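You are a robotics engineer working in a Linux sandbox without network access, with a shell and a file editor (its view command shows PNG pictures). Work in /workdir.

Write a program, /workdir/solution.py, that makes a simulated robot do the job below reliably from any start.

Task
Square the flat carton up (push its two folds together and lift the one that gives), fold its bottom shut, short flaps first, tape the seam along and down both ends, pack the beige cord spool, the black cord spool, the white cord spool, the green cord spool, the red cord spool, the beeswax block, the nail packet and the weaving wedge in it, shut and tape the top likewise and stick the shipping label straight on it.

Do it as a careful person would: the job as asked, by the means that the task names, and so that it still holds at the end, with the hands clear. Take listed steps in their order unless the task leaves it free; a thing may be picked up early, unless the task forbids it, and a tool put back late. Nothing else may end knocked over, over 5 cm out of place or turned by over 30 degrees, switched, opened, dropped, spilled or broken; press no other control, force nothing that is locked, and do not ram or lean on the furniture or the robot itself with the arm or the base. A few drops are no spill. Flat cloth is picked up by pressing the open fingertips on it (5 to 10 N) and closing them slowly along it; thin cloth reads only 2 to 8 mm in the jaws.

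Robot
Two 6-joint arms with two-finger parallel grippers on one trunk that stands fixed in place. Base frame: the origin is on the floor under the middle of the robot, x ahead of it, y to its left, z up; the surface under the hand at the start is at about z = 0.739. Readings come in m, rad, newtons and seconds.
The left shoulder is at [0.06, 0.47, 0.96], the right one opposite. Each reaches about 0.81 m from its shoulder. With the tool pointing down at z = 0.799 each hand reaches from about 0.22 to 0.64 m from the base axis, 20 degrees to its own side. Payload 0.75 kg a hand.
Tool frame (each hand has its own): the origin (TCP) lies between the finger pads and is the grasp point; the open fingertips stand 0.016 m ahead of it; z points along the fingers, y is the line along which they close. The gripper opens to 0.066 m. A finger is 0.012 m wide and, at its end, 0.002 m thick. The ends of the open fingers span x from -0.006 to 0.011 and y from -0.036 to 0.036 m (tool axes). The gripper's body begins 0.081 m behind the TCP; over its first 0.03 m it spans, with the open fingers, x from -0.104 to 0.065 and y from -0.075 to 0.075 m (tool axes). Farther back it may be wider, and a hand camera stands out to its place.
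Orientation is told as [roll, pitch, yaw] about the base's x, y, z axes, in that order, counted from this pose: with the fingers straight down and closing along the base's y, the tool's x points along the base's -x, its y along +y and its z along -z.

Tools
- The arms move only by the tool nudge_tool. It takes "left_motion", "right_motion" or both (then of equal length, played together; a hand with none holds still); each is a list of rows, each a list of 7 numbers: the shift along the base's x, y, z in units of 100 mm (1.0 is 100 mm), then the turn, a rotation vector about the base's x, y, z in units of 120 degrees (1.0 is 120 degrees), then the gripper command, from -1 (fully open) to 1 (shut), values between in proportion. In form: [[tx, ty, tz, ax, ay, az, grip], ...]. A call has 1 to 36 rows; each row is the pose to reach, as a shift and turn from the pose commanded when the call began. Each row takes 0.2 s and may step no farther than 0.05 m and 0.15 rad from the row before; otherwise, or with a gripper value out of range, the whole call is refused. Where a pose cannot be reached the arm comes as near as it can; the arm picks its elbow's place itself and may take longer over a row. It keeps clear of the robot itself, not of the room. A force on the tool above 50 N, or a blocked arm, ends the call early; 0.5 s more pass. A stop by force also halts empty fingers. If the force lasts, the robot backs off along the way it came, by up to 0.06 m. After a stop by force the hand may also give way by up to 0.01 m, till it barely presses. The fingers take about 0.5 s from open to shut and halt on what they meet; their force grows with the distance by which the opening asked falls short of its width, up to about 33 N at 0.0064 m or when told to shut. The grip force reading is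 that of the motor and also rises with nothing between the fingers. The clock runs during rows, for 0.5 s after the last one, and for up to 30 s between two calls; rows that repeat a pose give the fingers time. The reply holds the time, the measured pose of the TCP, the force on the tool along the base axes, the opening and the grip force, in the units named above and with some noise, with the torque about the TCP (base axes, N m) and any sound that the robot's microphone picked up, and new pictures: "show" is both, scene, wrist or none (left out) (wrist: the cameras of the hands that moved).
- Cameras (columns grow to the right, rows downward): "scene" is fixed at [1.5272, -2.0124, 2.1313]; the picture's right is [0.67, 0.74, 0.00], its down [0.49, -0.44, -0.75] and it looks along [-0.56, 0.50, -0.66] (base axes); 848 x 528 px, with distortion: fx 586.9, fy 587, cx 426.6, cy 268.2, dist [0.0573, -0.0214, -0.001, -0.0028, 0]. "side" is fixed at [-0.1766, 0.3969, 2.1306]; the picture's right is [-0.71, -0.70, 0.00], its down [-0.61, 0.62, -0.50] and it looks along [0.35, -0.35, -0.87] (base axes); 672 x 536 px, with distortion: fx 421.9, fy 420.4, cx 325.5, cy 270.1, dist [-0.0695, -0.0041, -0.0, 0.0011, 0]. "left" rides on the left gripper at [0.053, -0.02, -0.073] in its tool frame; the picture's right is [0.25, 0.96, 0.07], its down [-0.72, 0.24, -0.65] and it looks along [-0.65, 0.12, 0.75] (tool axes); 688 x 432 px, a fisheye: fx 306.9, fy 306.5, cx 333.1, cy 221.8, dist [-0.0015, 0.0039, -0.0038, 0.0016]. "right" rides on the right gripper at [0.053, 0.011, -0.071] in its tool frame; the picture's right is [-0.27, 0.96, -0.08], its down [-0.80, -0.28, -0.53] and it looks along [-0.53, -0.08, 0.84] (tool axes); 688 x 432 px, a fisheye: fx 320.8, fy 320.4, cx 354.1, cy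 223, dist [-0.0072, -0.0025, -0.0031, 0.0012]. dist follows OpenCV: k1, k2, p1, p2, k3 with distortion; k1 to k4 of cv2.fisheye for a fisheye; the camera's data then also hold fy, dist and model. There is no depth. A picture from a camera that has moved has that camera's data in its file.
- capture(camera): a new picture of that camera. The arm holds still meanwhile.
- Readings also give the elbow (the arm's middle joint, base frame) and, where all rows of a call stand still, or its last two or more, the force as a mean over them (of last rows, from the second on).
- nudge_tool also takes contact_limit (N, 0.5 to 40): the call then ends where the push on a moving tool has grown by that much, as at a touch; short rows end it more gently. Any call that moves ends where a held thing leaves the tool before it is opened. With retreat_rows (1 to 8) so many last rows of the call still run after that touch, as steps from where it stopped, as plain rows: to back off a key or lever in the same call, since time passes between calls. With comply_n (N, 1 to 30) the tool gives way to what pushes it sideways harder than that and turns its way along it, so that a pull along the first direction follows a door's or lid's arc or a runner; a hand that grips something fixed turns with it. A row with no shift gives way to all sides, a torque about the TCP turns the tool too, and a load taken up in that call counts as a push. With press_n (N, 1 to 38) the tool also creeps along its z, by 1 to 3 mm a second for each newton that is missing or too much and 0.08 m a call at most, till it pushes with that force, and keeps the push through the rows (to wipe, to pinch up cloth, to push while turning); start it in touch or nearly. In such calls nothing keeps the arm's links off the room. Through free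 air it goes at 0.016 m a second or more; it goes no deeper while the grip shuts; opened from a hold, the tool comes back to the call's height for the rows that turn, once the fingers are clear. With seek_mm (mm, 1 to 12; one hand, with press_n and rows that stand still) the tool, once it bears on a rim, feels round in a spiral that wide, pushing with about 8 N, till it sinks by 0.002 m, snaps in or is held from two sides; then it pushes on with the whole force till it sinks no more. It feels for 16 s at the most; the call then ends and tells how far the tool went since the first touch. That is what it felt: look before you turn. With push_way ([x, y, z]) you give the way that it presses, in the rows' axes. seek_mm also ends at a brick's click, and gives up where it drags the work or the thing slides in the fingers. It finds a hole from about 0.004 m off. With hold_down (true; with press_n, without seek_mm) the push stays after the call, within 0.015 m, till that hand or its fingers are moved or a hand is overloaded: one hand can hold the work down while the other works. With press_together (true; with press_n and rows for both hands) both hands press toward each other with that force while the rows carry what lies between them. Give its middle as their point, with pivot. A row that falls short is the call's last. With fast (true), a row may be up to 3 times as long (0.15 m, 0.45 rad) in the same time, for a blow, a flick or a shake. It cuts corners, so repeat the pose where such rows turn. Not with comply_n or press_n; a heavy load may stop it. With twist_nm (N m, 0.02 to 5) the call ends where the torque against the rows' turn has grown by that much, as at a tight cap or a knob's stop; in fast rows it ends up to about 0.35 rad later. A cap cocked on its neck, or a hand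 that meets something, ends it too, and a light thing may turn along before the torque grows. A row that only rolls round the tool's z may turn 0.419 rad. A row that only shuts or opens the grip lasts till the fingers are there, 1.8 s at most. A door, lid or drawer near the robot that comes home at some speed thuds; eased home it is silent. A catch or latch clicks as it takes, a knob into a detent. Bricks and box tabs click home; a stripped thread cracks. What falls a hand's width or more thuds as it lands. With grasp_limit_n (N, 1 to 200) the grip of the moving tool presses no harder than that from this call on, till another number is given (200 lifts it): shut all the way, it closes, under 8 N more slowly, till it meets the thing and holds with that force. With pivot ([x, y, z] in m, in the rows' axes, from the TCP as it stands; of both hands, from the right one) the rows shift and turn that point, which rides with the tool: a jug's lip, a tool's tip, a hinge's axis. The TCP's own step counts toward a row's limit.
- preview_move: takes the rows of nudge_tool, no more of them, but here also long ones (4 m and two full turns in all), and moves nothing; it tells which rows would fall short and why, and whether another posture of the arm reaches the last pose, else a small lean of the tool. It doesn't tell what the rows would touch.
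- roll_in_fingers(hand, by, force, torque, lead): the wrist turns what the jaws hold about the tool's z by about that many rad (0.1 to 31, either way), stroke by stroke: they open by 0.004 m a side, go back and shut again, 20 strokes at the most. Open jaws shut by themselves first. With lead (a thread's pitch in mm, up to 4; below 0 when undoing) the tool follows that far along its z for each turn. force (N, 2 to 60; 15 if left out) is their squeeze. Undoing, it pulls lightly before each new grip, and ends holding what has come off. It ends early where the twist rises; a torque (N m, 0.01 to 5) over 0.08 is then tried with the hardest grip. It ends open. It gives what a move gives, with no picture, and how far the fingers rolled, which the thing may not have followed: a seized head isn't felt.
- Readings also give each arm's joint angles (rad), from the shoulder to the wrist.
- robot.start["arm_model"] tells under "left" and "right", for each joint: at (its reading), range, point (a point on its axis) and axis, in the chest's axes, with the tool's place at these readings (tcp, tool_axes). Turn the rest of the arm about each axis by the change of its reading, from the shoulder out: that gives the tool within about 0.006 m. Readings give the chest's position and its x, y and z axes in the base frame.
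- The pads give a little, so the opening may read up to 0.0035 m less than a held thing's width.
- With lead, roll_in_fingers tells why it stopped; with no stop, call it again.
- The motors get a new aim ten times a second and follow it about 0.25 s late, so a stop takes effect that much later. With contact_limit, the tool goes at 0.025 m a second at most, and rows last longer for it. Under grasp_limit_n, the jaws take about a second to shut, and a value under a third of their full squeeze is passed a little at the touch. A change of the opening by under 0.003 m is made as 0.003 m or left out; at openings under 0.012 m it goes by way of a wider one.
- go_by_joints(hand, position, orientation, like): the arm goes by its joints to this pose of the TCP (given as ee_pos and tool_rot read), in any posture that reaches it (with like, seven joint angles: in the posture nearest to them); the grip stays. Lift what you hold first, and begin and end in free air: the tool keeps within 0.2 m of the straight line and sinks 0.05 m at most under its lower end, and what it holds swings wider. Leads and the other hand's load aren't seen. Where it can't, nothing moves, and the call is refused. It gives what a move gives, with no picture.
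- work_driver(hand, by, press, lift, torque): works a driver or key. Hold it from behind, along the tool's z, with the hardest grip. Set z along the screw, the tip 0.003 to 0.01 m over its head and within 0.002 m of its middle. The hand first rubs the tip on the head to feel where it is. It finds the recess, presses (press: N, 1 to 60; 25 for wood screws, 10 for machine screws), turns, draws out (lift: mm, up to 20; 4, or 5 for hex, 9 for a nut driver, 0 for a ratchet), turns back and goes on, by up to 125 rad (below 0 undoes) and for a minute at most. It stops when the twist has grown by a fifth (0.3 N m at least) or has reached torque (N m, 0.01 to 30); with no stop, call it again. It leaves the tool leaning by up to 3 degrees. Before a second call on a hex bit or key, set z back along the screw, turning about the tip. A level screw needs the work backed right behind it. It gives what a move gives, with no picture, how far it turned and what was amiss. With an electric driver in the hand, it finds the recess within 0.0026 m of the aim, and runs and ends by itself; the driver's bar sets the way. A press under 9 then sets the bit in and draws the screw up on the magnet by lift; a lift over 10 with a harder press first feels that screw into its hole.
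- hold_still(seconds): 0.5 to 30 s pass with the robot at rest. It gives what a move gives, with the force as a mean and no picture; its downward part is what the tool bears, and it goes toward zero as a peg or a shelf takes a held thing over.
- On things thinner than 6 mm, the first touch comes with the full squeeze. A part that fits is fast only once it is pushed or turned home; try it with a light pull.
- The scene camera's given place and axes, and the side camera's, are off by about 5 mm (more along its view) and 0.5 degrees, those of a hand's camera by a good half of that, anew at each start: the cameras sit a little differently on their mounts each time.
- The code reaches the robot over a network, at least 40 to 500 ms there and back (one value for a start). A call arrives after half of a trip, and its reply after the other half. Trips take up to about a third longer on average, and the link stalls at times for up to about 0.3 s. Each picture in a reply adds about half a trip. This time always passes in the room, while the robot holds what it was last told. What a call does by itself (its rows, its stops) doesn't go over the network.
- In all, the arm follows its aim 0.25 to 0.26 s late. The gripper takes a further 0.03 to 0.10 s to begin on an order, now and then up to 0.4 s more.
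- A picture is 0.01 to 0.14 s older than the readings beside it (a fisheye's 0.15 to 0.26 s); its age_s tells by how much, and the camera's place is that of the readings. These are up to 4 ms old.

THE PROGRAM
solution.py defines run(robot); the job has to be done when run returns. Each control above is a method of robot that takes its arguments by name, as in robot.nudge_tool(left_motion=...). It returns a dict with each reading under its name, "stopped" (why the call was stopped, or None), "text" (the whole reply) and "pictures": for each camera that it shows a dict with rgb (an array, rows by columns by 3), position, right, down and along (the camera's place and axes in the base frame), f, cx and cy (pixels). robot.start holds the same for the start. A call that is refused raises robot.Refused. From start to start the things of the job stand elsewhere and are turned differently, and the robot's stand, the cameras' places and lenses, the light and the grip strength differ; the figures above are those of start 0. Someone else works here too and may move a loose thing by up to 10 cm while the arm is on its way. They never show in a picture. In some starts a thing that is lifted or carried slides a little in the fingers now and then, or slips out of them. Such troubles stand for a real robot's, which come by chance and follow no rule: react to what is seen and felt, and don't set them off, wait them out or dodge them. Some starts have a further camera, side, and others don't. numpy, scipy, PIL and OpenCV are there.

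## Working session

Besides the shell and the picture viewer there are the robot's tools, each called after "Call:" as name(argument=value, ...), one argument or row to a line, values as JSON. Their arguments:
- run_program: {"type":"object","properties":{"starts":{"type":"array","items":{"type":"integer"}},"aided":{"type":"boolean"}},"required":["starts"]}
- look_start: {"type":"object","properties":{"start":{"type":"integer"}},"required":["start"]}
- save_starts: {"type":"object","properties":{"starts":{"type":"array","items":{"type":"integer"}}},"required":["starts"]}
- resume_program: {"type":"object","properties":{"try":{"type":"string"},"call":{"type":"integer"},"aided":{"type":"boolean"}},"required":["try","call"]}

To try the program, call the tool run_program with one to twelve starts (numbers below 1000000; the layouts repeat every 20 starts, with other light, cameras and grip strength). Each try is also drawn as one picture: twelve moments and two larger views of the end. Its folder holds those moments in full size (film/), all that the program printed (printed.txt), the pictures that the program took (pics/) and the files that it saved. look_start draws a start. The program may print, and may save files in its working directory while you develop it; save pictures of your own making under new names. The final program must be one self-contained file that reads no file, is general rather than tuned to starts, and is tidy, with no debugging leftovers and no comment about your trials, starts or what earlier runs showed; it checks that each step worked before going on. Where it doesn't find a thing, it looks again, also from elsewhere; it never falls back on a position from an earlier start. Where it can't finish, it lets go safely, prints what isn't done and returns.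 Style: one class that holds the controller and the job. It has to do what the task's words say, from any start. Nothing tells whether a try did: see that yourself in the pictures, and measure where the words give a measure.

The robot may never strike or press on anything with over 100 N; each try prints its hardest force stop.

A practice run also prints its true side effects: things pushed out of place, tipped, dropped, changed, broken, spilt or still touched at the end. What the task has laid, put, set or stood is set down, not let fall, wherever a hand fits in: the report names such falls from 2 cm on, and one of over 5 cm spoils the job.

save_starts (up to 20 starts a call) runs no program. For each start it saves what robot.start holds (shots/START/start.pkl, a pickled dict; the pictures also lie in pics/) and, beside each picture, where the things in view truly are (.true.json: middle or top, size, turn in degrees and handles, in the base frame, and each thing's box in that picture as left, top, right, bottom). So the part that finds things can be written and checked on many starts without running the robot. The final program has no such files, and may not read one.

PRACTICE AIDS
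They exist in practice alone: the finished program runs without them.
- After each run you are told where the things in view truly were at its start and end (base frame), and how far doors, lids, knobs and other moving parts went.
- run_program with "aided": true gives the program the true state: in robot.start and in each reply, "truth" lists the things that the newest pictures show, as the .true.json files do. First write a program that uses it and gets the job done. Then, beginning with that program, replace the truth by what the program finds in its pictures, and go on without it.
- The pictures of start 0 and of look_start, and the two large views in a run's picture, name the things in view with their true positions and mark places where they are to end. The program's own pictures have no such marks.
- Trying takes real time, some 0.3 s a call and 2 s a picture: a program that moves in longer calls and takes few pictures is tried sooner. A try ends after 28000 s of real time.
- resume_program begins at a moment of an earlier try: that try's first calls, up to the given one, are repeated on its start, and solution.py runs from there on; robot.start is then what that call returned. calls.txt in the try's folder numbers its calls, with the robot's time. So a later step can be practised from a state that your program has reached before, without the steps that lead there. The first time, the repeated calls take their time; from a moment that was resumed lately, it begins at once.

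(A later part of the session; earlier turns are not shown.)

Call:
run_program(
  starts=[142,143,148,149,150,151,152,153,154,155,156,157],
)

```text
start 142: the program ran to its end; ended at 1990 s after 798 calls; force stops 0; side effects: none; picture: runs/112_start142/film.png
truly, at the start (base frame, m): flat carton middle [0.433, 0.137, 0.74], turned -85.0 degrees; beige cord spool middle [0.271, 0.438, 0.76], turned -102.0 degrees; flat carton inside top [0.389, 0.133, 0.827], turned -85.0 degrees; black cord spool middle [0.302, 0.352, 0.76], turned -36.0 degrees; white cord spool middle [0.383, 0.455, 0.76], turned 33.0 degrees; green cord spool middle [0.412, 0.342, 0.76], turned 84.0 degrees; red cord spool middle [0.45, 0.45, 0.76], turned 97.0 degrees; beeswax block middle [0.571, 0.39, 0.75], turned 93.0 degrees; nail packet middle [0.496, 0.368, 0.754], turned 106.0 degrees; weaving wedge middle [0.524, 0.504, 0.748], turned -103.0 degrees; shipping label middle [0.616, -0.234, 0.813], turned -85.0 degrees; flat carton back bottom flap middle [0.354, -0.04, 0.75], turned to 0.0 degrees (shut 90.0, open 0.0); flat carton front bottom flap middle [0.34, 0.129, 0.74], turned to 0.0 degrees (shut 90.0, open 0.0); flat carton left bottom flap middle [0.341, 0.164, 0.747], turned to 0.0 degrees (shut 90.0, open 0.0); flat carton right bottom flap middle [0.361, -0.075, 0.743], turned to -0.0 degrees (shut 90.0, open 0.0); flat carton back wall middle [0.448, -0.032, 0.75], turned to 178.0 degrees (shut 90.0, open 0.0)
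truly, at the end (base frame, m): flat carton middle [0.469, 0.016, 0.791], turned -70.0 degrees; beige cord spool middle [0.368, -0.104, 0.767], turned -73.0 degrees; flat carton inside top [0.388, -0.013, 0.746], turned -70.0 degrees; black cord spool middle [0.464, -0.065, 0.767], turned -49.0 degrees; white cord spool middle [0.317, 0.049, 0.768], turned -26.0 degrees; green cord spool middle [0.413, 0.081, 0.767], turned 19.0 degrees; red cord spool middle [0.436, 0.021, 0.766], turned 34.0 degrees; beeswax block middle [0.41, -0.048, 0.757], turned 110.0 degrees; nail packet middle [0.346, -0.024, 0.759], turned 108.0 degrees; weaving wedge middle [0.348, -0.022, 0.785], turned 108.0 degrees; shipping label middle [0.349, -0.032, 0.843], turned 19.0 degrees; flat carton left top flap middle [0.362, 0.061, 0.838], turned to 89.9 degrees (shut 90.0, open 0.0); flat carton back top flap middle [0.347, -0.029, 0.841], turned to 90.2 degrees (shut 90.0, open 0.0); flat carton right top flap middle [0.414, -0.088, 0.838], turned to 89.9 degrees (shut 90.0, open 0.0); flat carton left wall middle [0.347, 0.101, 0.791], turned to 89.6 degrees (shut 90.0, open 0.0); flat carton back wall middle [0.306, -0.043, 0.791], turned to 90.4 degrees (shut 90.0, open 0.0)
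truly, parts that move: flat carton back bottom flap turns from 90 (shut) to 0 (open) degrees: 0 at the start, 0 to 90.3 on the way, 90 at the end; flat carton front bottom flap turns from 90 (shut) to 0 (open) degrees: 0 at the start, 0 to 90.3 on the way, 90 at the end; flat carton left bottom flap turns from 90 (shut) to 0 (open) degrees: 0 at the start, 0 to 97.8 on the way, 89.7 at the end; flat carton right bottom flap turns from 90 (shut) to 0 (open) degrees: -0 at the start, -0 to 96.9 on the way, 89.7 at the end; flat carton back wall turns from 90 (shut) to 0 (open) degrees: 178 at the start, 45 to 178 on the way, 90.4 at the end; flat carton left wall turns from 90 (shut) to 0 (open) degrees: 2 at the start, 2 to 135 on the way, 89.6 at the end; flat carton back top flap turns from 90 (shut) to 0 (open) degrees: 0 at the start, -5.9 to 90.3 on the way, 90.2 at the end; flat carton front top flap turns from 90 (shut) to 0 (open) degrees: 0 at the start, -6.3 to 90.3 on the way, 90.1 at the end
Trouble: the black cord spool is not where it was

start 143: the program ran to its end; ended at 1877 s after 730 calls; force stops 0; side effects: none; picture: runs/112_start143/film.png
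truly, at the start (base frame, m): flat carton middle [0.458, 0.104, 0.744], turned -97.0 degrees; beige cord spool middle [0.557, 0.399, 0.763], turned -100.0 degrees; flat carton inside top [0.414, 0.11, 0.831], turned -97.0 degrees; black cord spool middle [0.459, 0.385, 0.763], turned -62.0 degrees; white cord spool middle [0.329, 0.388, 0.763], turned 26.0 degrees; green cord spool middle [0.421, 0.277, 0.763], turned 36.0 degrees; red cord spool middle [0.537, 0.479, 0.763], turned 126.0 degrees; beeswax block middle [0.622, 0.322, 0.754], turned 97.0 degrees; nail packet middle [0.423, 0.511, 0.758], turned 27.0 degrees; weaving wedge middle [0.517, 0.281, 0.753], turned 91.0 degrees; shipping label middle [0.635, -0.277, 0.818], turned -101.0 degrees; flat carton back bottom flap middle [0.343, -0.052, 0.754], turned to 0.0 degrees (shut 90.0, open 0.0); flat carton front bottom flap middle [0.365, 0.116, 0.744], turned to 0.0 degrees (shut 90.0, open 0.0); flat carton left bottom flap middle [0.373, 0.15, 0.751], turned to 0.0 degrees (shut 90.0, open 0.0); flat carton back wall middle [0.436, -0.064, 0.754], turned to 178.0 degrees (shut 90.0, open 0.0); flat carton left wall middle [0.462, 0.139, 0.751], turned to 2.0 degrees (shut 90.0, open 0.0)
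truly, at the end (base frame, m): flat carton middle [0.476, 0.012, 0.795], turned -69.0 degrees; beige cord spool middle [0.472, -0.088, 0.77], turned -105.0 degrees; flat carton inside top [0.395, -0.019, 0.75], turned -69.0 degrees; black cord spool middle [0.407, 0.075, 0.77], turned -126.0 degrees; white cord spool middle [0.324, 0.049, 0.77], turned -28.0 degrees; green cord spool middle [0.389, -0.119, 0.77], turned 24.0 degrees; red cord spool middle [0.438, 0.015, 0.768], turned 62.0 degrees; beeswax block middle [0.419, -0.057, 0.761], turned 110.0 degrees; nail packet middle [0.357, -0.027, 0.764], turned -69.0 degrees; weaving wedge middle [0.357, -0.033, 0.79], turned 113.0 degrees; shipping label middle [0.36, -0.039, 0.847], turned 21.0 degrees; flat carton left top flap middle [0.369, 0.052, 0.842], turned to 89.9 degrees (shut 90.0, open 0.0); flat carton back top flap middle [0.356, -0.04, 0.845], turned to 90.2 degrees (shut 90.0, open 0.0); flat carton right top flap middle [0.422, -0.096, 0.842], turned to 89.9 degrees (shut 90.0, open 0.0); flat carton left wall middle [0.353, 0.092, 0.795], turned to 87.9 degrees (shut 90.0, open 0.0); flat carton back wall middle [0.316, -0.055, 0.795], turned to 92.1 degrees (shut 90.0, open 0.0)
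truly, parts that move: flat carton back bottom flap turns from 90 (shut) to 0 (open) degrees: 0 at the start, 0 to 90.3 on the way, 90 at the end; flat carton front bottom flap turns from 90 (shut) to 0 (open) degrees: 0 at the start, 0 to 90.3 on the way, 90 at the end; flat carton left bottom flap turns from 90 (shut) to 0 (open) degrees: 0 at the start, 0 to 100.7 on the way, 89.7 at the end; flat carton back wall turns from 90 (shut) to 0 (open) degrees: 178 at the start, 45 to 178 on the way, 92.1 at the end; flat carton left wall turns from 90 (shut) to 0 (open) degrees: 2 at the start, 2 to 135 on the way, 87.9 at the end; flat carton right bottom flap turns from 90 (shut) to 0 (open) degrees: -0 at the start, -0 to 100.2 on the way, 89.7 at the end; flat carton back top flap turns from 90 (shut) to 0 (open) degrees: 0 at the start, -5.1 to 90.3 on the way, 90.2 at the end; flat carton front top flap turns from 90 (shut) to 0 (open) degrees: 0 at the start, -5 to 90.3 on the way, 90.1 at the end

start 148: the program ran to its end; ended at 1825 s after 766 calls; force stops 0; side effects: none; picture: runs/112_start148/film.png
truly, at the start (base frame, m): flat carton middle [0.463, 0.072, 0.745], turned -94.0 degrees; beige cord spool middle [0.38, 0.378, 0.765], turned -79.0 degrees; flat carton inside top [0.418, 0.075, 0.832], turned -94.0 degrees; black cord spool middle [0.419, 0.291, 0.765], turned -77.0 degrees; white cord spool middle [0.471, 0.347, 0.765], turned 3.0 degrees; green cord spool middle [0.537, 0.357, 0.765], turned 58.0 degrees; red cord spool middle [0.346, 0.288, 0.765], turned 77.0 degrees; beeswax block middle [0.549, 0.279, 0.756], turned -104.0 degrees; nail packet middle [0.673, 0.354, 0.758], turned -81.0 degrees;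 weaving wedge middle [0.638, 0.232, 0.753], turned -122.0 degrees; shipping label middle [0.582, -0.324, 0.819], turned -94.0 degrees; flat carton back bottom flap middle [0.356, -0.09, 0.755], turned to 0.0 degrees (shut 90.0, open 0.0); flat carton back wall middle [0.45, -0.098, 0.755], turned to 178.0 degrees (shut 90.0, open 0.0); flat carton front bottom flap middle [0.369, 0.079, 0.745], turned to 0.0 degrees (shut 90.0, open 0.0); flat carton left bottom flap middle [0.376, 0.114, 0.752], turned to 0.0 degrees (shut 90.0, open 0.0); flat carton left wall middle [0.466, 0.107, 0.752], turned to 2.0 degrees (shut 90.0, open 0.0)
truly, at the end (base frame, m): flat carton middle [0.477, 0.009, 0.796], turned -69.0 degrees; beige cord spool middle [0.387, -0.113, 0.772], turned -108.0 degrees; flat carton inside top [0.396, -0.022, 0.751], turned -69.0 degrees; black cord spool middle [0.47, -0.083, 0.772], turned -134.0 degrees; white cord spool middle [0.319, 0.049, 0.772], turned -53.0 degrees; green cord spool middle [0.408, 0.069, 0.772], turned 44.0 degrees; red cord spool middle [0.45, 0.008, 0.769], turned 45.0 degrees; beeswax block middle [0.419, -0.056, 0.763], turned -71.0 degrees; nail packet middle [0.361, -0.033, 0.764], turned -71.0 degrees; weaving wedge middle [0.358, -0.035, 0.788], turned 113.0 degrees; shipping label middle [0.36, -0.042, 0.848], turned 21.0 degrees; flat carton back top flap middle [0.355, -0.038, 0.846], turned to 90.2 degrees (shut 90.0, open 0.0); flat carton left top flap middle [0.368, 0.051, 0.843], turned to 89.9 degrees (shut 90.0, open 0.0); flat carton right top flap middle [0.424, -0.096, 0.843], turned to 89.9 degrees (shut 90.0, open 0.0); flat carton back wall middle [0.315, -0.054, 0.796], turned to 90.2 degrees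 (shut 90.0, open 0.0); flat carton left wall middle [0.353, 0.091, 0.796], turned to 89.8 degrees (shut 90.0, open 0.0)
truly, parts that move: flat carton back bottom flap turns from 90 (shut) to 0 (open) degrees: 0 at the start, 0 to 90.3 on the way, 90 at the end; flat carton back wall turns from 90 (shut) to 0 (open) degrees: 178 at the start, 45 to 178 on the way, 90.2 at the end; flat carton front bottom flap turns from 90 (shut) to 0 (open) degrees: 0 at the start, 0 to 90.3 on the way, 90 at the end; flat carton left bottom flap turns from 90 (shut) to 0 (open) degrees: 0 at the start, 0 to 101 on the way, 89.7 at the end; flat carton left wall turns from 90 (shut) to 0 (open) degrees: 2 at the start, 2 to 135 on the way, 89.8 at the end; flat carton right bottom flap turns from 90 (shut) to 0 (open) degrees: -0 at the start, -0 to 98.9 on the way, 89.7 at the end; flat carton back top flap turns from 90 (shut) to 0 (open) degrees: 0 at the start, -3.6 to 90.3 on the way, 90.2 at the end; flat carton front top flap turns from 90 (shut) to 0 (open) degrees: 0 at the start, -3 to 90.3 on the way, 90.1 at the end

start 149: the program ran to its end; ended at 2249 s after 959 calls; force stops 0; side effects: none; picture: runs/112_start149/film.png
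truly, at the start (base frame, m): flat carton middle [0.423, 0.137, 0.739], turned -85.0 degrees; beige cord spool middle [0.469, 0.463, 0.76], turned -79.0 degrees; flat carton inside top [0.378, 0.133, 0.826], turned -85.0 degrees; black cord spool middle [0.366, 0.366, 0.76], turned -18.0 degrees; white cord spool middle [0.279, 0.354, 0.76], turned 27.0 degrees; green cord spool middle [0.259, 0.475, 0.76], turned 78.0 degrees; red cord spool middle [0.374, 0.445, 0.76], turned 101.0 degrees; beeswax block middle [0.48, 0.358, 0.75], turned -82.0 degrees; nail packet middle [0.577, 0.457, 0.754], turned -105.0 degrees; weaving wedge middle [0.544, 0.328, 0.748], turned -80.0 degrees; shipping label middle [0.602, -0.235, 0.813], turned -85.0 degrees; flat carton back bottom flap middle [0.342, -0.04, 0.749], turned to 0.0 degrees (shut 90.0, open 0.0); flat carton front bottom flap middle [0.329, 0.129, 0.739], turned to 0.0 degrees (shut 90.0, open 0.0); flat carton left bottom flap middle [0.33, 0.165, 0.746], turned to 0.0 degrees (shut 90.0, open 0.0); flat carton back wall middle [0.436, -0.033, 0.749], turned to 178.0 degrees (shut 90.0, open 0.0); flat carton left wall middle [0.42, 0.172, 0.746], turned to 2.0 degrees (shut 90.0, open 0.0)
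truly, at the end (base frame, m): beige cord spool middle [0.374, -0.119, 0.767], turned -134.0 degrees; flat carton inside top [0.394, -0.023, 0.745], turned -70.0 degrees; white cord spool middle [0.317, 0.049, 0.767], turned -12.0 degrees; green cord spool middle [0.408, 0.073, 0.767], turned -6.0 degrees; red cord spool middle [0.445, 0.002, 0.764], turned 30.0 degrees; beeswax block middle [0.413, -0.057, 0.757], turned -75.0 degrees; nail packet middle [0.358, -0.029, 0.759], turned 106.0 degrees; weaving wedge middle [0.358, -0.042, 0.785], turned -74.0 degrees; shipping label middle [0.357, -0.043, 0.843], turned 19.0 degrees; flat carton back top flap middle [0.353, -0.038, 0.84], turned to 90.1 degrees (shut 90.0, open 0.0); flat carton left top flap middle [0.368, 0.051, 0.837], turned to 89.9 degrees (shut 90.0, open 0.0); flat carton right top flap middle [0.421, -0.097, 0.837], turned to 89.9 degrees (shut 90.0, open 0.0); flat carton left wall middle [0.353, 0.092, 0.79], turned to 89.8 degrees (shut 90.0, open 0.0); flat carton back wall middle [0.312, -0.052, 0.79], turned to 90.2 degrees (shut 90.0, open 0.0); flat carton front top flap middle [0.435, -0.008, 0.84], turned to 90.1 degrees (shut 90.0, open 0.0); flat carton right wall middle [0.435, -0.138, 0.79], turned to 89.8 degrees (shut 90.0, open 0.0)
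truly, parts that move: flat carton back bottom flap turns from 90 (shut) to 0 (open) degrees: 0 at the start, 0 to 90.3 on the way, 90 at the end; flat carton front bottom flap turns from 90 (shut) to 0 (open) degrees: 0 at the start, 0 to 90.3 on the way, 90 at the end; flat carton left bottom flap turns from 90 (shut) to 0 (open) degrees: 0 at the start, 0 to 98.2 on the way, 89.7 at the end; flat carton back wall turns from 90 (shut) to 0 (open) degrees: 178 at the start, 45 to 178 on the way, 90.2 at the end; flat carton left wall turns from 90 (shut) to 0 (open) degrees: 2 at the start, 2 to 135 on the way, 89.8 at the end; flat carton right bottom flap turns from 90 (shut) to 0 (open) degrees: -0 at the start, -0 to 96.5 on the way, 89.7 at the end; flat carton back top flap turns from 90 (shut) to 0 (open) degrees: 0 at the start, -2 to 90.3 on the way, 90.1 at the end; flat carton front top flap turns from 90 (shut) to 0 (open) degrees: 0 at the start, -2 to 90.3 on the way, 90.1 at the end
Trouble: the beige cord spool is not where it was
Trouble: stopped in row 8 (left hand): the held thing left the tool; the commanded pose is now the measured one
Trouble: stopped in row 5 (left hand): the held thing left the tool; the commanded pose is now the measured one
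Trouble: the tape gun slid in the fingers

start 150: the program ran to its end; ended at 1757 s after 735 calls; force stops 0; side effects: none; picture: runs/112_start150/film.png
truly, at the start (base frame, m): flat carton middle [0.421, 0.127, 0.74], turned -89.0 degrees; beige cord spool middle [0.479, 0.467, 0.761], turned -77.0 degrees; flat carton inside top [0.377, 0.126, 0.827], turned -89.0 degrees; black cord spool middle [0.396, 0.337, 0.761], turned -78.0 degrees; white cord spool middle [0.279, 0.426, 0.761], turned -5.0 degrees; green cord spool middle [0.381, 0.427, 0.761], turned 43.0 degrees; red cord spool middle [0.304, 0.358, 0.761], turned 94.0 degrees; beeswax block middle [0.501, 0.351, 0.75], turned -89.0 degrees; nail packet middle [0.592, 0.419, 0.753], turned -74.0 degrees; weaving wedge middle [0.57, 0.318, 0.749], turned -63.0 degrees; shipping label middle [0.576, -0.256, 0.814], turned -89.0 degrees; flat carton back bottom flap middle [0.33, -0.044, 0.75], turned to 0.0 degrees (shut 90.0, open 0.0); flat carton front bottom flap middle [0.328, 0.126, 0.74], turned to 0.0 degrees (shut 90.0, open 0.0); flat carton left bottom flap middle [0.331, 0.161, 0.747], turned to 0.0 degrees (shut 90.0, open 0.0); flat carton back wall middle [0.423, -0.043, 0.75], turned to 178.0 degrees (shut 90.0, open 0.0); flat carton left wall middle [0.421, 0.162, 0.747], turned to 2.0 degrees (shut 90.0, open 0.0)
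truly, at the end (base frame, m): beige cord spool middle [0.364, -0.103, 0.769], turned -180.0 degrees; flat carton inside top [0.385, -0.009, 0.746], turned -70.0 degrees; black cord spool middle [0.46, -0.07, 0.769], turned -159.0 degrees; white cord spool middle [0.307, 0.047, 0.769], turned 12.0 degrees; green cord spool middle [0.398, 0.078, 0.769], turned -27.0 degrees; red cord spool middle [0.424, 0.023, 0.767], turned 52.0 degrees; beeswax block middle [0.405, -0.045, 0.757], turned 106.0 degrees; nail packet middle [0.341, -0.032, 0.76], turned -68.0 degrees; weaving wedge middle [0.349, -0.034, 0.794], turned -68.0 degrees; shipping label middle [0.35, -0.03, 0.844], turned 20.0 degrees; flat carton left top flap middle [0.36, 0.062, 0.838], turned to 89.9 degrees (shut 90.0, open 0.0); flat carton back top flap middle [0.346, -0.03, 0.842], turned to 90.2 degrees (shut 90.0, open 0.0); flat carton right top flap middle [0.412, -0.087, 0.838], turned to 89.9 degrees (shut 90.0, open 0.0); flat carton left wall middle [0.344, 0.102, 0.791], turned to 87.9 degrees (shut 90.0, open 0.0); flat carton back wall middle [0.305, -0.045, 0.791], turned to 92.1 degrees (shut 90.0, open 0.0); flat carton front top flap middle [0.426, 0.006, 0.842], turned to 90.2 degrees (shut 90.0, open 0.0)
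truly, parts that move: flat carton back bottom flap turns from 90 (shut) to 0 (open) degrees: 0 at the start, -1.5 to 90.3 on the way, 90 at the end; flat carton front bottom flap turns from 90 (shut) to 0 (open) degrees: 0 at the start, 0 to 90.3 on the way, 90 at the end; flat carton left bottom flap turns from 90 (shut) to 0 (open) degrees: 0 at the start, 0 to 98.5 on the way, 89.7 at the end; flat carton back wall turns from 90 (shut) to 0 (open) degrees: 178 at the start, 45 to 178 on the way, 92.1 at the end; flat carton left wall turns from 90 (shut) to 0 (open) degrees: 2 at the start, 2 to 135 on the way, 87.9 at the end; flat carton right bottom flap turns from 90 (shut) to 0 (open) degrees: -0 at the start, -0 to 97.6 on the way, 89.7 at the end; flat carton back top flap turns from 90 (shut) to 0 (open) degrees: 0 at the start, -6 to 90.3 on the way, 90.2 at the end; flat carton front top flap turns from 90 (shut) to 0 (open) degrees: 0 at the start, -6 to 90.3 on the way, 90.2 at the end

start 151: the program ran to its end; ended at 1931 s after 788 calls; force stops 0; side effects: none; picture: runs/112_start151/film.png
truly, at the start (base frame, m): flat carton middle [0.445, 0.098, 0.739], turned -89.0 degrees; beige cord spool middle [0.322, 0.342, 0.757], turned -84.0 degrees; flat carton inside top [0.401, 0.097, 0.825], turned -89.0 degrees; black cord spool middle [0.421, 0.413, 0.757], turned -47.0 degrees; white cord spool middle [0.498, 0.418, 0.757], turned -9.0 degrees; green cord spool middle [0.325, 0.413, 0.757], turned 54.0 degrees; red cord spool middle [0.406, 0.348, 0.757], turned 126.0 degrees; beeswax block middle [0.502, 0.314, 0.749], turned -100.0 degrees; nail packet middle [0.628, 0.395, 0.752], turned -69.0 degrees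; weaving wedge middle [0.604, 0.262, 0.747], turned -107.0 degrees; shipping label middle [0.603, -0.284, 0.812], turned -89.0 degrees; flat carton back bottom flap middle [0.355, -0.074, 0.748], turned to 0.0 degrees (shut 90.0, open 0.0); flat carton front bottom flap middle [0.351, 0.096, 0.739], turned to 0.0 degrees (shut 90.0, open 0.0); flat carton left bottom flap middle [0.355, 0.131, 0.746], turned to 0.0 degrees (shut 90.0, open 0.0); flat carton back wall middle [0.449, -0.072, 0.748], turned to 178.0 degrees (shut 90.0, open 0.0); flat carton left wall middle [0.444, 0.133, 0.746], turned to 2.0 degrees (shut 90.0, open 0.0)
truly, at the end (base frame, m): beige cord spool middle [0.378, -0.105, 0.764], turned -73.0 degrees; flat carton inside top [0.396, -0.015, 0.745], turned -68.0 degrees; black cord spool middle [0.467, -0.075, 0.764], turned -166.0 degrees; white cord spool middle [0.321, 0.047, 0.764], turned -51.0 degrees; green cord spool middle [0.402, 0.084, 0.764], turned -2.0 degrees; red cord spool middle [0.436, 0.015, 0.762], turned 67.0 degrees; beeswax block middle [0.414, -0.052, 0.756], turned -72.0 degrees; nail packet middle [0.353, -0.024, 0.758], turned -68.0 degrees; weaving wedge middle [0.357, -0.035, 0.783], turned -68.0 degrees; shipping label middle [0.359, -0.034, 0.842], turned 22.0 degrees; flat carton left top flap middle [0.367, 0.058, 0.836], turned to 89.9 degrees (shut 90.0, open 0.0); flat carton back top flap middle [0.355, -0.031, 0.84], turned to 90.2 degrees (shut 90.0, open 0.0); flat carton right top flap middle [0.425, -0.088, 0.836], turned to 89.9 degrees (shut 90.0, open 0.0); flat carton left wall middle [0.351, 0.098, 0.789], turned to 90.0 degrees (shut 90.0, open 0.0); flat carton back wall middle [0.315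, -0.047, 0.789], turned to 90.0 degrees (shut 90.0, open 0.0); flat carton front top flap middle [0.437, 0.001, 0.84], turned to 90.1 degrees (shut 90.0, open 0.0)
truly, parts that move: flat carton back bottom flap turns from 90 (shut) to 0 (open) degrees: 0 at the start, 0 to 90.3 on the way, 90 at the end; flat carton front bottom flap turns from 90 (shut) to 0 (open) degrees: 0 at the start, 0 to 90.3 on the way, 90 at the end; flat carton left bottom flap turns from 90 (shut) to 0 (open) degrees: 0 at the start, 0 to 101 on the way, 89.7 at the end; flat carton back wall turns from 90 (shut) to 0 (open) degrees: 178 at the start, 45 to 178 on the way, 90 at the end; flat carton left wall turns from 90 (shut) to 0 (open) degrees: 2 at the start, 2 to 135 on the way, 90 at the end; flat carton right bottom flap turns from 90 (shut) to 0 (open) degrees: -0 at the start, -0 to 97.7 on the way, 89.7 at the end; flat carton back top flap turns from 90 (shut) to 0 (open) degrees: 0 at the start, -6.5 to 90.3 on the way, 90.2 at the end; flat carton front top flap turns from 90 (shut) to 0 (open) degrees: 0 at the start, -6.4 to 90.3 on the way, 90.1 at the end
Trouble: stopped in row 5 (left hand): the held thing left the tool; the commanded pose is now the measured one

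start 152: the program ran to its end; ended at 1840 s after 781 calls; force stops 0; side effects: none; picture: runs/112_start152/film.png
truly, at the start (base frame, m): flat carton middle [0.425, 0.087, 0.732], turned -91.0 degrees; beige cord spool middle [0.31, 0.423, 0.751], turned -106.0 degrees; flat carton inside top [0.381, 0.088, 0.819], turned -91.0 degrees; black cord spool middle [0.512, 0.402, 0.751], turned -40.0 degrees; white cord spool middle [0.439, 0.313, 0.751], turned 22.0 degrees; green cord spool middle [0.413, 0.388, 0.751], turned 51.0 degrees; red cord spool middle [0.312, 0.339, 0.751], turned 84.0 degrees; beeswax block middle [0.514, 0.298, 0.741], turned -97.0 degrees; nail packet middle [0.623, 0.371, 0.745], turned -54.0 degrees; weaving wedge middle [0.605, 0.233, 0.74], turned -62.0 degrees; shipping label middle [0.566, -0.302, 0.805], turned -91.0 degrees; flat carton back bottom flap middle [0.327, -0.081, 0.742], turned to 0.0 degrees (shut 90.0, open 0.0); flat carton front bottom flap middle [0.332, 0.089, 0.732], turned to 0.0 degrees (shut 90.0, open 0.0); flat carton left bottom flap middle [0.336, 0.124, 0.739], turned to 0.0 degrees (shut 90.0, open 0.0); flat carton back wall middle [0.421, -0.083, 0.742], turned to 178.0 degrees (shut 90.0, open 0.0); flat carton left wall middle [0.426, 0.122, 0.739], turned to 2.0 degrees (shut 90.0, open 0.0)
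truly, at the end (base frame, m): beige cord spool middle [0.378, -0.108, 0.758], turned -142.0 degrees; flat carton inside top [0.392, -0.019, 0.738], turned -70.0 degrees; black cord spool middle [0.46, -0.081, 0.758], turned -69.0 degrees; white cord spool middle [0.323, 0.05, 0.758], turned -19.0 degrees; green cord spool middle [0.403, 0.076, 0.758], turned -6.0 degrees; red cord spool middle [0.431, 0.014, 0.756], turned 40.0 degrees; beeswax block middle [0.412, -0.049, 0.748], turned -70.0 degrees; nail packet middle [0.352, -0.031, 0.751], turned -71.0 degrees; weaving wedge middle [0.35, -0.041, 0.776], turned -71.0 degrees; shipping label middle [0.357, -0.04, 0.835], turned 20.0 degrees; flat carton back top flap middle [0.353, -0.039, 0.833], turned to 90.2 degrees (shut 90.0, open 0.0); flat carton left top flap middle [0.367, 0.053, 0.829], turned to 89.9 degrees (shut 90.0, open 0.0); flat carton right top flap middle [0.418, -0.096, 0.829], turned to 89.9 degrees (shut 90.0, open 0.0); flat carton left wall middle [0.351, 0.093, 0.783], turned to 88.0 degrees (shut 90.0, open 0.0); flat carton back wall middle [0.312, -0.054, 0.783], turned to 92.0 degrees (shut 90.0, open 0.0); flat carton front top flap middle [0.433, -0.004, 0.833], turned to 90.2 degrees (shut 90.0, open 0.0)
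truly, parts that move: flat carton back bottom flap turns from 90 (shut) to 0 (open) degrees: 0 at the start, -1.5 to 90.3 on the way, 90 at the end; flat carton front bottom flap turns from 90 (shut) to 0 (open) degrees: 0 at the start, 0 to 90.3 on the way, 90 at the end; flat carton left bottom flap turns from 90 (shut) to 0 (open) degrees: 0 at the start, 0 to 106.2 on the way, 89.7 at the end; flat carton back wall turns from 90 (shut) to 0 (open) degrees: 178 at the start, 45 to 178 on the way, 92 at the end; flat carton left wall turns from 90 (shut) to 0 (open) degrees: 2 at the start, 2 to 135 on the way, 88 at the end; flat carton right bottom flap turns from 90 (shut) to 0 (open) degrees: -0 at the start, -0 to 97.8 on the way, 89.7 at the end; flat carton back top flap turns from 90 (shut) to 0 (open) degrees: 0 at the start, -3 to 90.3 on the way, 90.2 at the end; flat carton front top flap turns from 90 (shut) to 0 (open) degrees: 0 at the start, -2.6 to 90.3 on the way, 90.2 at the end
Trouble: the beige cord spool is not where it was

start 153: the program ran to its end; ended at 2102 s after 783 calls; force stops 0; side effects: none; picture: runs/112_start153/film.png
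truly, at the start (base frame, m): flat carton middle [0.462, 0.072, 0.74], turned -95.0 degrees; beige cord spool middle [0.573, 0.362, 0.761], turned -103.0 degrees; flat carton inside top [0.418, 0.076, 0.827], turned -95.0 degrees; black cord spool middle [0.409, 0.285, 0.761], turned -73.0 degrees; white cord spool middle [0.363, 0.377, 0.761], turned -13.0 degrees; green cord spool middle [0.464, 0.339, 0.761], turned 88.0 degrees; red cord spool middle [0.449, 0.409, 0.761], turned 118.0 degrees; beeswax block middle [0.534, 0.294, 0.75], turned -69.0 degrees; nail packet middle [0.632, 0.379, 0.752], turned -77.0 degrees; weaving wedge middle [0.647, 0.247, 0.749], turned -97.0 degrees; shipping label middle [0.578, -0.324, 0.813], turned -95.0 degrees; flat carton back bottom flap middle [0.354, -0.089, 0.75], turned to 0.0 degrees (shut 90.0, open 0.0); flat carton right bottom flap middle [0.355, -0.124, 0.743], turned to -0.0 degrees (shut 90.0, open 0.0); flat carton left bottom flap middle [0.376, 0.115, 0.747], turned to 0.0 degrees (shut 90.0, open 0.0); flat carton front bottom flap middle [0.369, 0.081, 0.74], turned to 0.0 degrees (shut 90.0, open 0.0); flat carton back wall middle [0.447, -0.097, 0.75], turned to 178.0 degrees (shut 90.0, open 0.0)
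truly, at the end (base frame, m): beige cord spool middle [0.381, -0.11, 0.768], turned 174.0 degrees; flat carton inside top [0.399, -0.021, 0.746], turned -70.0 degrees; black cord spool middle [0.479, -0.079, 0.768], turned -10.0 degrees; white cord spool middle [0.31, 0.048, 0.768], turned -95.0 degrees; green cord spool middle [0.411, 0.082, 0.768], turned 41.0 degrees; red cord spool middle [0.439, 0.018, 0.767], turned 69.0 degrees; beeswax block middle [0.426, -0.043, 0.757], turned -70.0 degrees; nail packet middle [0.363, -0.031, 0.758], turned -68.0 degrees; weaving wedge middle [0.364, -0.035, 0.782], turned -75.0 degrees; shipping label middle [0.362, -0.04, 0.844], turned 20.0 degrees; flat carton back top flap middle [0.358, -0.036, 0.841], turned to 90.1 degrees (shut 90.0, open 0.0); flat carton left top flap middle [0.372, 0.053, 0.837], turned to 89.9 degrees (shut 90.0, open 0.0); flat carton right top flap middle [0.425, -0.095, 0.837], turned to 89.9 degrees (shut 90.0, open 0.0); flat carton left wall middle [0.358, 0.094, 0.791], turned to 89.8 degrees (shut 90.0, open 0.0); flat carton back wall middle [0.317, -0.05, 0.791], turned to 90.2 degrees (shut 90.0, open 0.0); flat carton front top flap middle [0.44, -0.006, 0.841], turned to 90.1 degrees (shut 90.0, open 0.0)
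truly, parts that move: flat carton back bottom flap turns from 90 (shut) to 0 (open) degrees: 0 at the start, 0 to 90.3 on the way, 90 at the end; flat carton right bottom flap turns from 90 (shut) to 0 (open) degrees: -0 at the start, -0 to 99.5 on the way, 89.7 at the end; flat carton left bottom flap turns from 90 (shut) to 0 (open) degrees: 0 at the start, 0 to 100.4 on the way, 89.7 at the end; flat carton front bottom flap turns from 90 (shut) to 0 (open) degrees: 0 at the start, 0 to 90.3 on the way, 90 at the end; flat carton back wall turns from 90 (shut) to 0 (open) degrees: 178 at the start, 45 to 178 on the way, 90.2 at the end; flat carton left wall turns from 90 (shut) to 0 (open) degrees: 2 at the start, 2 to 135 on the way, 89.8 at the end; flat carton back top flap turns from 90 (shut) to 0 (open) degrees: 0 at the start, -1.6 to 90.3 on the way, 90.1 at the end; flat carton right wall turns from 90 (shut) to 0 (open) degrees: 2 at the start, 2 to 135 on the way, 89.8 at the end
Trouble: the beige cord spool is not where it was

start 154: the program ran to its end; ended at 1909 s after 785 calls; force stops 0; side effects: none; picture: runs/112_start154/film.png
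truly, at the start (base frame, m): beige cord spool middle [0.351, 0.37, 0.764], turned -114.0 degrees; flat carton inside top [0.409, 0.08, 0.832], turned -94.0 degrees; black cord spool middle [0.379, 0.299, 0.764], turned -73.0 degrees; white cord spool middle [0.461, 0.423, 0.764], turned -6.0 degrees; green cord spool middle [0.444, 0.299, 0.764], turned 34.0 degrees; red cord spool middle [0.55, 0.391, 0.764], turned 100.0 degrees; beeswax block middle [0.56, 0.303, 0.756], turned -97.0 degrees; nail packet middle [0.624, 0.412, 0.758], turned -53.0 degrees; weaving wedge middle [0.609, 0.286, 0.754], turned -97.0 degrees; shipping label middle [0.575, -0.318, 0.819], turned -94.0 degrees; flat carton back bottom flap middle [0.347, -0.086, 0.755], turned to 0.0 degrees (shut 90.0, open 0.0); flat carton front bottom flap middle [0.36, 0.084, 0.745], turned to 0.0 degrees (shut 90.0, open 0.0); flat carton left bottom flap middle [0.366, 0.118, 0.752], turned to 0.0 degrees (shut 90.0, open 0.0); flat carton back wall middle [0.441, -0.093, 0.755], turned to 178.0 degrees (shut 90.0, open 0.0); flat carton left wall middle [0.456, 0.112, 0.752], turned to 2.0 degrees (shut 90.0, open 0.0); flat carton back top flap middle [0.534, -0.1, 0.755], turned to 0.0 degrees (shut 90.0, open 0.0)
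truly, at the end (base frame, m): flat carton inside top [0.395, -0.019, 0.751], turned -70.0 degrees; black cord spool middle [0.467, -0.083, 0.771], turned -139.0 degrees; white cord spool middle [0.328, 0.052, 0.771], turned -77.0 degrees; red cord spool middle [0.436, 0.012, 0.77], turned 30.0 degrees; beeswax block middle [0.415, -0.053, 0.763], turned -71.0 degrees; nail packet middle [0.355, -0.031, 0.763], turned -70.0 degrees; weaving wedge middle [0.352, -0.034, 0.788], turned -72.0 degrees; shipping label middle [0.356, -0.037, 0.848], turned 20.0 degrees; flat carton left top flap middle [0.369, 0.055, 0.843], turned to 89.9 degrees (shut 90.0, open 0.0); flat carton back top flap middle [0.354, -0.035, 0.846], turned to 90.2 degrees (shut 90.0, open 0.0); flat carton right top flap middle [0.421, -0.093, 0.843], turned to 89.9 degrees (shut 90.0, open 0.0); flat carton left wall middle [0.354, 0.095, 0.796], turned to 89.5 degrees (shut 90.0, open 0.0); flat carton back wall middle [0.313, -0.049, 0.796], turned to 90.5 degrees (shut 90.0, open 0.0); flat carton front top flap middle [0.436, -0.004, 0.846], turned to 90.1 degrees (shut 90.0, open 0.0); flat carton right wall middle [0.436, -0.134, 0.796], turned to 89.5 degrees (shut 90.0, open 0.0)
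truly, parts that move: flat carton back bottom flap turns from 90 (shut) to 0 (open) degrees: 0 at the start, 0 to 90.3 on the way, 90 at the end; flat carton front bottom flap turns from 90 (shut) to 0 (open) degrees: 0 at the start, 0 to 90.3 on the way, 90 at the end; flat carton left bottom flap turns from 90 (shut) to 0 (open) degrees: 0 at the start, 0 to 99 on the way, 89.7 at the end; flat carton back wall turns from 90 (shut) to 0 (open) degrees: 178 at the start, 45 to 178 on the way, 90.5 at the end; flat carton left wall turns from 90 (shut) to 0 (open) degrees: 2 at the start, 2 to 135 on the way, 89.5 at the end; flat carton back top flap turns from 90 (shut) to 0 (open) degrees: 0 at the start, -5.1 to 90.3 on the way, 90.2 at the end; flat carton right bottom flap turns from 90 (shut) to 0 (open) degrees: -0 at the start, -0 to 98.8 on the way, 89.7 at the end; flat carton front top flap turns from 90 (shut) to 0 (open) degrees: 0 at the start, -4.8 to 90.3 on the way, 90.1 at the end
Trouble: the nail packet is not where it was

start 155: the program ran to its end; ended at 1912 s after 755 calls; force stops 0; side effects: none; picture: runs/112_start155/film.png
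truly, at the start (base frame, m): flat carton middle [0.424, 0.138, 0.739], turned -86.0 degrees; beige cord spool middle [0.372, 0.384, 0.759], turned -122.0 degrees; flat carton inside top [0.38, 0.135, 0.825], turned -86.0 degrees; black cord spool middle [0.441, 0.445, 0.759], turned -35.0 degrees; white cord spool middle [0.343, 0.47, 0.759], turned 14.0 degrees; green cord spool middle [0.269, 0.471, 0.759], turned 34.0 degrees; red cord spool middle [0.309, 0.355, 0.759], turned 114.0 degrees; beeswax block middle [0.462, 0.357, 0.748], turned -59.0 degrees; nail packet middle [0.53, 0.473, 0.751], turned -62.0 degrees; weaving wedge middle [0.578, 0.384, 0.747], turned -103.0 degrees; shipping label middle [0.601, -0.235, 0.812], turned -86.0 degrees; flat carton back bottom flap middle [0.343, -0.038, 0.748], turned to 0.0 degrees (shut 90.0, open 0.0); flat carton front bottom flap middle [0.33, 0.131, 0.739], turned to 0.0 degrees (shut 90.0, open 0.0); flat carton back wall middle [0.436, -0.031, 0.748], turned to 178.0 degrees (shut 90.0, open 0.0); flat carton left bottom flap middle [0.332, 0.167, 0.745], turned to 0.0 degrees (shut 90.0, open 0.0); flat carton left wall middle [0.421, 0.173, 0.745], turned to 2.0 degrees (shut 90.0, open 0.0)
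truly, at the end (base frame, m): beige cord spool middle [0.37, -0.112, 0.766], turned 133.0 degrees; flat carton inside top [0.386, -0.023, 0.745], turned -71.0 degrees; black cord spool middle [0.464, -0.082, 0.766], turned -68.0 degrees; white cord spool middle [0.31, 0.045, 0.766], turned -54.0 degrees; green cord spool middle [0.396, 0.078, 0.766], turned -24.0 degrees; red cord spool middle [0.436, 0.014, 0.764], turned 79.0 degrees; beeswax block middle [0.408, -0.05, 0.755], turned -70.0 degrees; nail packet middle [0.351, -0.037, 0.756], turned -68.0 degrees; weaving wedge middle [0.352, -0.029, 0.781], turned 113.0 degrees; shipping label middle [0.35, -0.043, 0.842], turned 20.0 degrees; flat carton back top flap middle [0.347, -0.043, 0.84], turned to 90.1 degrees (shut 90.0, open 0.0); flat carton left top flap middle [0.363, 0.049, 0.836], turned to 89.9 degrees (shut 90.0, open 0.0); flat carton right top flap middle [0.412, -0.101, 0.836], turned to 89.9 degrees (shut 90.0, open 0.0); flat carton left wall middle [0.347, 0.089, 0.789], turned to 87.9 degrees (shut 90.0, open 0.0); flat carton back wall middle [0.306, -0.058, 0.789], turned to 92.1 degrees (shut 90.0, open 0.0); flat carton front top flap middle [0.427, -0.009, 0.84], turned to 90.1 degrees (shut 90.0, open 0.0)
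truly, parts that move: flat carton back bottom flap turns from 90 (shut) to 0 (open) degrees: 0 at the start, -0.4 to 90.3 on the way, 90 at the end; flat carton front bottom flap turns from 90 (shut) to 0 (open) degrees: 0 at the start, 0 to 90.3 on the way, 90 at the end; flat carton back wall turns from 90 (shut) to 0 (open) degrees: 178 at the start, 45 to 178 on the way, 92.1 at the end; flat carton left bottom flap turns from 90 (shut) to 0 (open) degrees: 0 at the start, 0 to 103.5 on the way, 89.7 at the end; flat carton left wall turns from 90 (shut) to 0 (open) degrees: 2 at the start, 2 to 135 on the way, 87.9 at the end; flat carton right bottom flap turns from 90 (shut) to 0 (open) degrees: -0 at the start, -0 to 90.7 on the way, 89.7 at the end; flat carton back top flap turns from 90 (shut) to 0 (open) degrees: 0 at the start, -3.5 to 90.3 on the way, 90.1 at the end; flat carton front top flap turns from 90 (shut) to 0 (open) degrees: 0 at the start, -2.4 to 90.3 on the way, 90.1 at the end

start 156: the program ran to its end; ended at 1975 s after 780 calls; force stops 0; side effects: none; picture: runs/112_start156/film.png
truly, at the start (base frame, m): flat carton middle [0.428, 0.13, 0.743], turned -89.0 degrees; beige cord spool middle [0.402, 0.362, 0.763], turned -68.0 degrees; flat carton inside top [0.384, 0.13, 0.83], turned -89.0 degrees; black cord spool middle [0.381, 0.452, 0.763], turned -74.0 degrees; white cord spool middle [0.485, 0.451, 0.763], turned 26.0 degrees; green cord spool middle [0.312, 0.339, 0.763], turned 65.0 degrees; red cord spool middle [0.303, 0.406, 0.763], turned 117.0 degrees; beeswax block middle [0.482, 0.353, 0.753], turned -62.0 degrees; nail packet middle [0.548, 0.437, 0.756], turned -113.0 degrees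; weaving wedge middle [0.6, 0.286, 0.751], turned -59.0 degrees; shipping label middle [0.583, -0.253, 0.816], turned -89.0 degrees; flat carton back bottom flap middle [0.337, -0.041, 0.753], turned to 0.0 degrees (shut 90.0, open 0.0); flat carton front bottom flap middle [0.334, 0.129, 0.743], turned to 0.0 degrees (shut 90.0, open 0.0); flat carton left bottom flap middle [0.338, 0.164, 0.75], turned to 0.0 degrees (shut 90.0, open 0.0); flat carton back wall middle [0.43, -0.04, 0.753], turned to 178.0 degrees (shut 90.0, open 0.0); flat carton left wall middle [0.428, 0.165, 0.75], turned to 2.0 degrees (shut 90.0, open 0.0)
truly, at the end (base frame, m): flat carton middle [0.463, 0.024, 0.794], turned -70.0 degrees; beige cord spool middle [0.374, -0.097, 0.77], turned -77.0 degrees; flat carton inside top [0.382, -0.006, 0.749], turned -70.0 degrees; black cord spool middle [0.453, -0.069, 0.77], turned -173.0 degrees; white cord spool middle [0.311, 0.056, 0.77], turned -29.0 degrees; green cord spool middle [0.388, 0.089, 0.77], turned 17.0 degrees; red cord spool middle [0.415, 0.023, 0.768], turned 68.0 degrees; beeswax block middle [0.399, -0.036, 0.76], turned -77.0 degrees; nail packet middle [0.334, -0.021, 0.761], turned 110.0 degrees; weaving wedge middle [0.341, -0.028, 0.785], turned -70.0 degrees; shipping label middle [0.349, -0.029, 0.846], turned 21.0 degrees; flat carton left top flap middle [0.357, 0.065, 0.841], turned to 89.9 degrees (shut 90.0, open 0.0); flat carton back top flap middle [0.343, -0.027, 0.844], turned to 90.2 degrees (shut 90.0, open 0.0); flat carton right top flap middle [0.409, -0.083, 0.841], turned to 89.9 degrees (shut 90.0, open 0.0); flat carton left wall middle [0.34, 0.105, 0.794], turned to 87.9 degrees (shut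 90.0, open 0.0); flat carton back wall middle [0.303, -0.042, 0.794], turned to 92.1 degrees (shut 90.0, open 0.0)
truly, parts that move: flat carton back bottom flap turns from 90 (shut) to 0 (open) degrees: 0 at the start, -0.7 to 90.3 on the way, 90 at the end; flat carton front bottom flap turns from 90 (shut) to 0 (open) degrees: 0 at the start, 0 to 90.3 on the way, 90 at the end; flat carton left bottom flap turns from 90 (shut) to 0 (open) degrees: 0 at the start, 0 to 100.3 on the way, 89.7 at the end; flat carton back wall turns from 90 (shut) to 0 (open) degrees: 178 at the start, 45 to 178 on the way, 92.1 at the end; flat carton left wall turns from 90 (shut) to 0 (open) degrees: 2 at the start, 2 to 135 on the way, 87.9 at the end; flat carton right bottom flap turns from 90 (shut) to 0 (open) degrees: -0 at the start, -0 to 96.5 on the way, 89.7 at the end; flat carton back top flap turns from 90 (shut) to 0 (open) degrees: 0 at the start, -5.4 to 90.3 on the way, 90.2 at the end; flat carton front top flap turns from 90 (shut) to 0 (open) degrees: 0 at the start, -4.6 to 90.3 on the way, 90.1 at the end
Trouble: the beige cord spool is not where it was

start 157: the program ran to its end; ended at 1430 s after 625 calls; force stops 0; side effects: none; picture: runs/112_start157/film.png
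truly, at the start (base frame, m): flat carton middle [0.448, 0.102, 0.732], turned -88.0 degrees; beige cord spool middle [0.343, 0.377, 0.753], turned -72.0 degrees; flat carton inside top [0.404, 0.101, 0.819], turned -88.0 degrees; black cord spool middle [0.349, 0.31, 0.753], turned -29.0 degrees; white cord spool middle [0.423, 0.391, 0.753], turned -26.0 degrees; green cord spool middle [0.437, 0.324, 0.753], turned 62.0 degrees; red cord spool middle [0.498, 0.412, 0.753], turned 132.0 degrees; beeswax block middle [0.507, 0.332, 0.742], turned -86.0 degrees; nail packet middle [0.62, 0.389, 0.744], turned -92.0 degrees; weaving wedge middle [0.61, 0.284, 0.74], turned -77.0 degrees; shipping label middle [0.61, -0.278, 0.805], turned -88.0 degrees; flat carton back bottom flap middle [0.36, -0.071, 0.742], turned to 0.0 degrees (shut 90.0, open 0.0); flat carton front bottom flap middle [0.354, 0.099, 0.732], turned to 0.0 degrees (shut 90.0, open 0.0); flat carton left bottom flap middle [0.357, 0.135, 0.739], turned to 0.0 degrees (shut 90.0, open 0.0); flat carton back wall middle [0.453, -0.068, 0.742], turned to 178.0 degrees (shut 90.0, open 0.0); flat carton left wall middle [0.447, 0.137, 0.739], turned to 2.0 degrees (shut 90.0, open 0.0)
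truly, at the end (base frame, m): flat carton middle [0.441, 0.097, 0.783], turned -62.0 degrees; beige cord spool middle [0.366, -0.039, 0.76], turned -71.0 degrees; flat carton inside top [0.364, 0.057, 0.738], turned -62.0 degrees; black cord spool middle [0.447, -0.001, 0.76], turned -93.0 degrees; white cord spool middle [0.27, 0.104, 0.76], turned 133.0 degrees; green cord spool middle [0.363, 0.147, 0.76], turned 10.0 degrees; red cord spool middle [0.395, 0.089, 0.758], turned 117.0 degrees; beeswax block middle [0.391, 0.021, 0.749], turned -63.0 degrees; nail packet middle [0.676, 0.421, 0.744], turned -82.0 degrees; weaving wedge middle [0.61, 0.284, 0.74], turned -77.0 degrees; shipping label middle [0.61, -0.278, 0.805], turned -88.0 degrees; red tape gun middle [0.471, -0.404, 0.759], turned 10.0 degrees; flat carton left top flap middle [0.309, 0.161, 0.873], turned to 1.0 degrees (shut 90.0, open 0.0); flat carton front top flap middle [0.441, 0.097, 0.876], turned to 0.5 degrees (shut 90.0, open 0.0); flat carton left wall middle [0.309, 0.162, 0.783], turned to 87.7 degrees (shut 90.0, open 0.0); label feeder middle [0.636, -0.277, 0.768], turned -88.0 degrees
truly, parts that move: flat carton back bottom flap turns from 90 (shut) to 0 (open) degrees: 0 at the start, 0 to 90.3 on the way, 90.1 at the end; flat carton front bottom flap turns from 90 (shut) to 0 (open) degrees: 0 at the start, 0 to 90.3 on the way, 90.1 at the end; flat carton left bottom flap turns from 90 (shut) to 0 (open) degrees: 0 at the start, 0 to 101.4 on the way, 89.8 at the end; flat carton back wall turns from 90 (shut) to 0 (open) degrees: 178 at the start, 45 to 178 on the way, 92.3 at the end; flat carton left wall turns from 90 (shut) to 0 (open) degrees: 2 at the start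, 2 to 135 on the way, 87.7 at the end; flat carton right bottom flap turns from 90 (shut) to 0 (open) degrees: -0 at the start, -0 to 98.1 on the way, 89.9 at the end; flat carton back top flap turns from 90 (shut) to 0 (open) degrees: 0 at the start, 0 to 0.5 on the way, 0.5 at the end; flat carton front top flap turns from 90 (shut) to 0 (open) degrees: 0 at the start, 0 to 0.6 on the way, 0.5 at the end
Trouble: the nail packet is not where it was
Trouble: stopped in row 4 (left hand): the held thing left the tool; the commanded pose is now the measured one
Trouble: the fingers missed the nail packet
Trouble: the nail packet is not to be seen
Not done: pack the nail packet, pack the weaving wedge, fold the top, tape the top, stick the label on
```

```bash
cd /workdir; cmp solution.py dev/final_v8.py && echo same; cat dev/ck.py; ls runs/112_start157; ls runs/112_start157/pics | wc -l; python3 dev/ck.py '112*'
```

```text
same
# ck.py 'glob' : per unaided try: bottom tape (top view, 2 walls), open carton, top tape 2 walls, label
import sys; sys.path.insert(0,'/workdir/dev')
import glob,json,cv2,numpy as np,pickle,importlib.util
sp=importlib.util.spec_from_file_location('f','/workdir/dev/final_v2.py'); F=importlib.util.module_from_spec(sp); sp.loader.exec_module(F)
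class R: start=pickle.load(open('/workdir/shots/0/start.pkl','rb'))
b=F.CartonPacker(R()); N=150
def at(j,h,q):
    p,Rm=b.chain(h,np.array(q,float))[:2]; return np.linalg.norm(p+Rm@[.053,0,-.072]-j['position'])<.06 and np.dot(Rm@[-.58,0,.81],j['along'])>.9
def crop(f,j,pt,half):
    e=np.array(j['position']); d=np.array(pt)-e; z=F.unit(d); x=F.unit(np.cross(z,[0,0,1.]) if abs(z[2])<.75 else np.cross(z,[1.,0,0])); y=np.cross(z,x)
    g=np.linspace(-half,half,N); rays=d+g[None,:,None]*x+g[:,None,None]*y
    px=F.through_lens(j,rays@np.array([j['right'],j['down'],j['along']]).T).astype(np.float32)
    im=cv2.remap(cv2.imread(f),px,None,cv2.INTER_LINEAR); return np.clip(im*(115/max(im.mean(),30)),0,255).astype(np.uint8)
rows=[]
for d in sorted(glob.glob('/workdir/runs/'+sys.argv[1])):
    P=[(int(f.split('/')[-1].split('_')[0]),f.split('_')[-1][:-5],f[:-4]+'png',json.load(open(f))) for f in glob.glob(d+'/pics/*[tt].json')]; P.sort(key=lambda p:p[0])
    W=[i for i,p in enumerate(P[:-1]) if i>30 and p[1]=='left' and at(p[3],'left',F.WALL_LOOK) and P[i+1][1]=='right']
    low=[i for i,p in enumerate(P) if i>30 and p[1]=='left' and p[3]['position'][2]<.93 and p[3]['position'][1]>.14 and i not in W]
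    T=[]; blank=np.zeros((N,N,3),np.uint8)
    def add(i,pt,half): T.append(crop(P[i][2],P[i][3],pt,half) if i is not None and i<len(P) else blank)
    bot=[i for i in W if not low or i<low[0]]; top=[i for i in W if low and i>low[-1]]
    i=bot[-1] if bot else None
    add(i and i-2,[.388,-.015,.93],.16); add(i,[.35,.1,.9],.11); add(i and i+1,[.426,-.13,.9],.11)
    add(low[-1]+1 if low else None,[.365,.055,.8],.15); add(low[-1]+3 if low else None,[.365,.055,.8],.15)
    i=top[-1] if top else None
    add(i,[.35,.1,.81],.11); add(i and i+1,[.426,-.13,.81],.11); add(len(P)-1,[.388,-.015,.845],.16)
    r=np.hstack(T); cv2.putText(r,d.split('start')[-1],(2,16),0,.55,(0,255,255),2); rows.append(r)
cv2.imwrite('/tmp/m.png',np.vstack(rows))
calls.txt
film
film.png
pics
printed.txt
solution.py
224
```

Call:
save_starts(
  starts=[157],
)

```text
shots/157: start.pkl, pics/000_scene.true.json, pics/000_right.true.json, pics/000_left.true.json, pics/000_side.true.json
```

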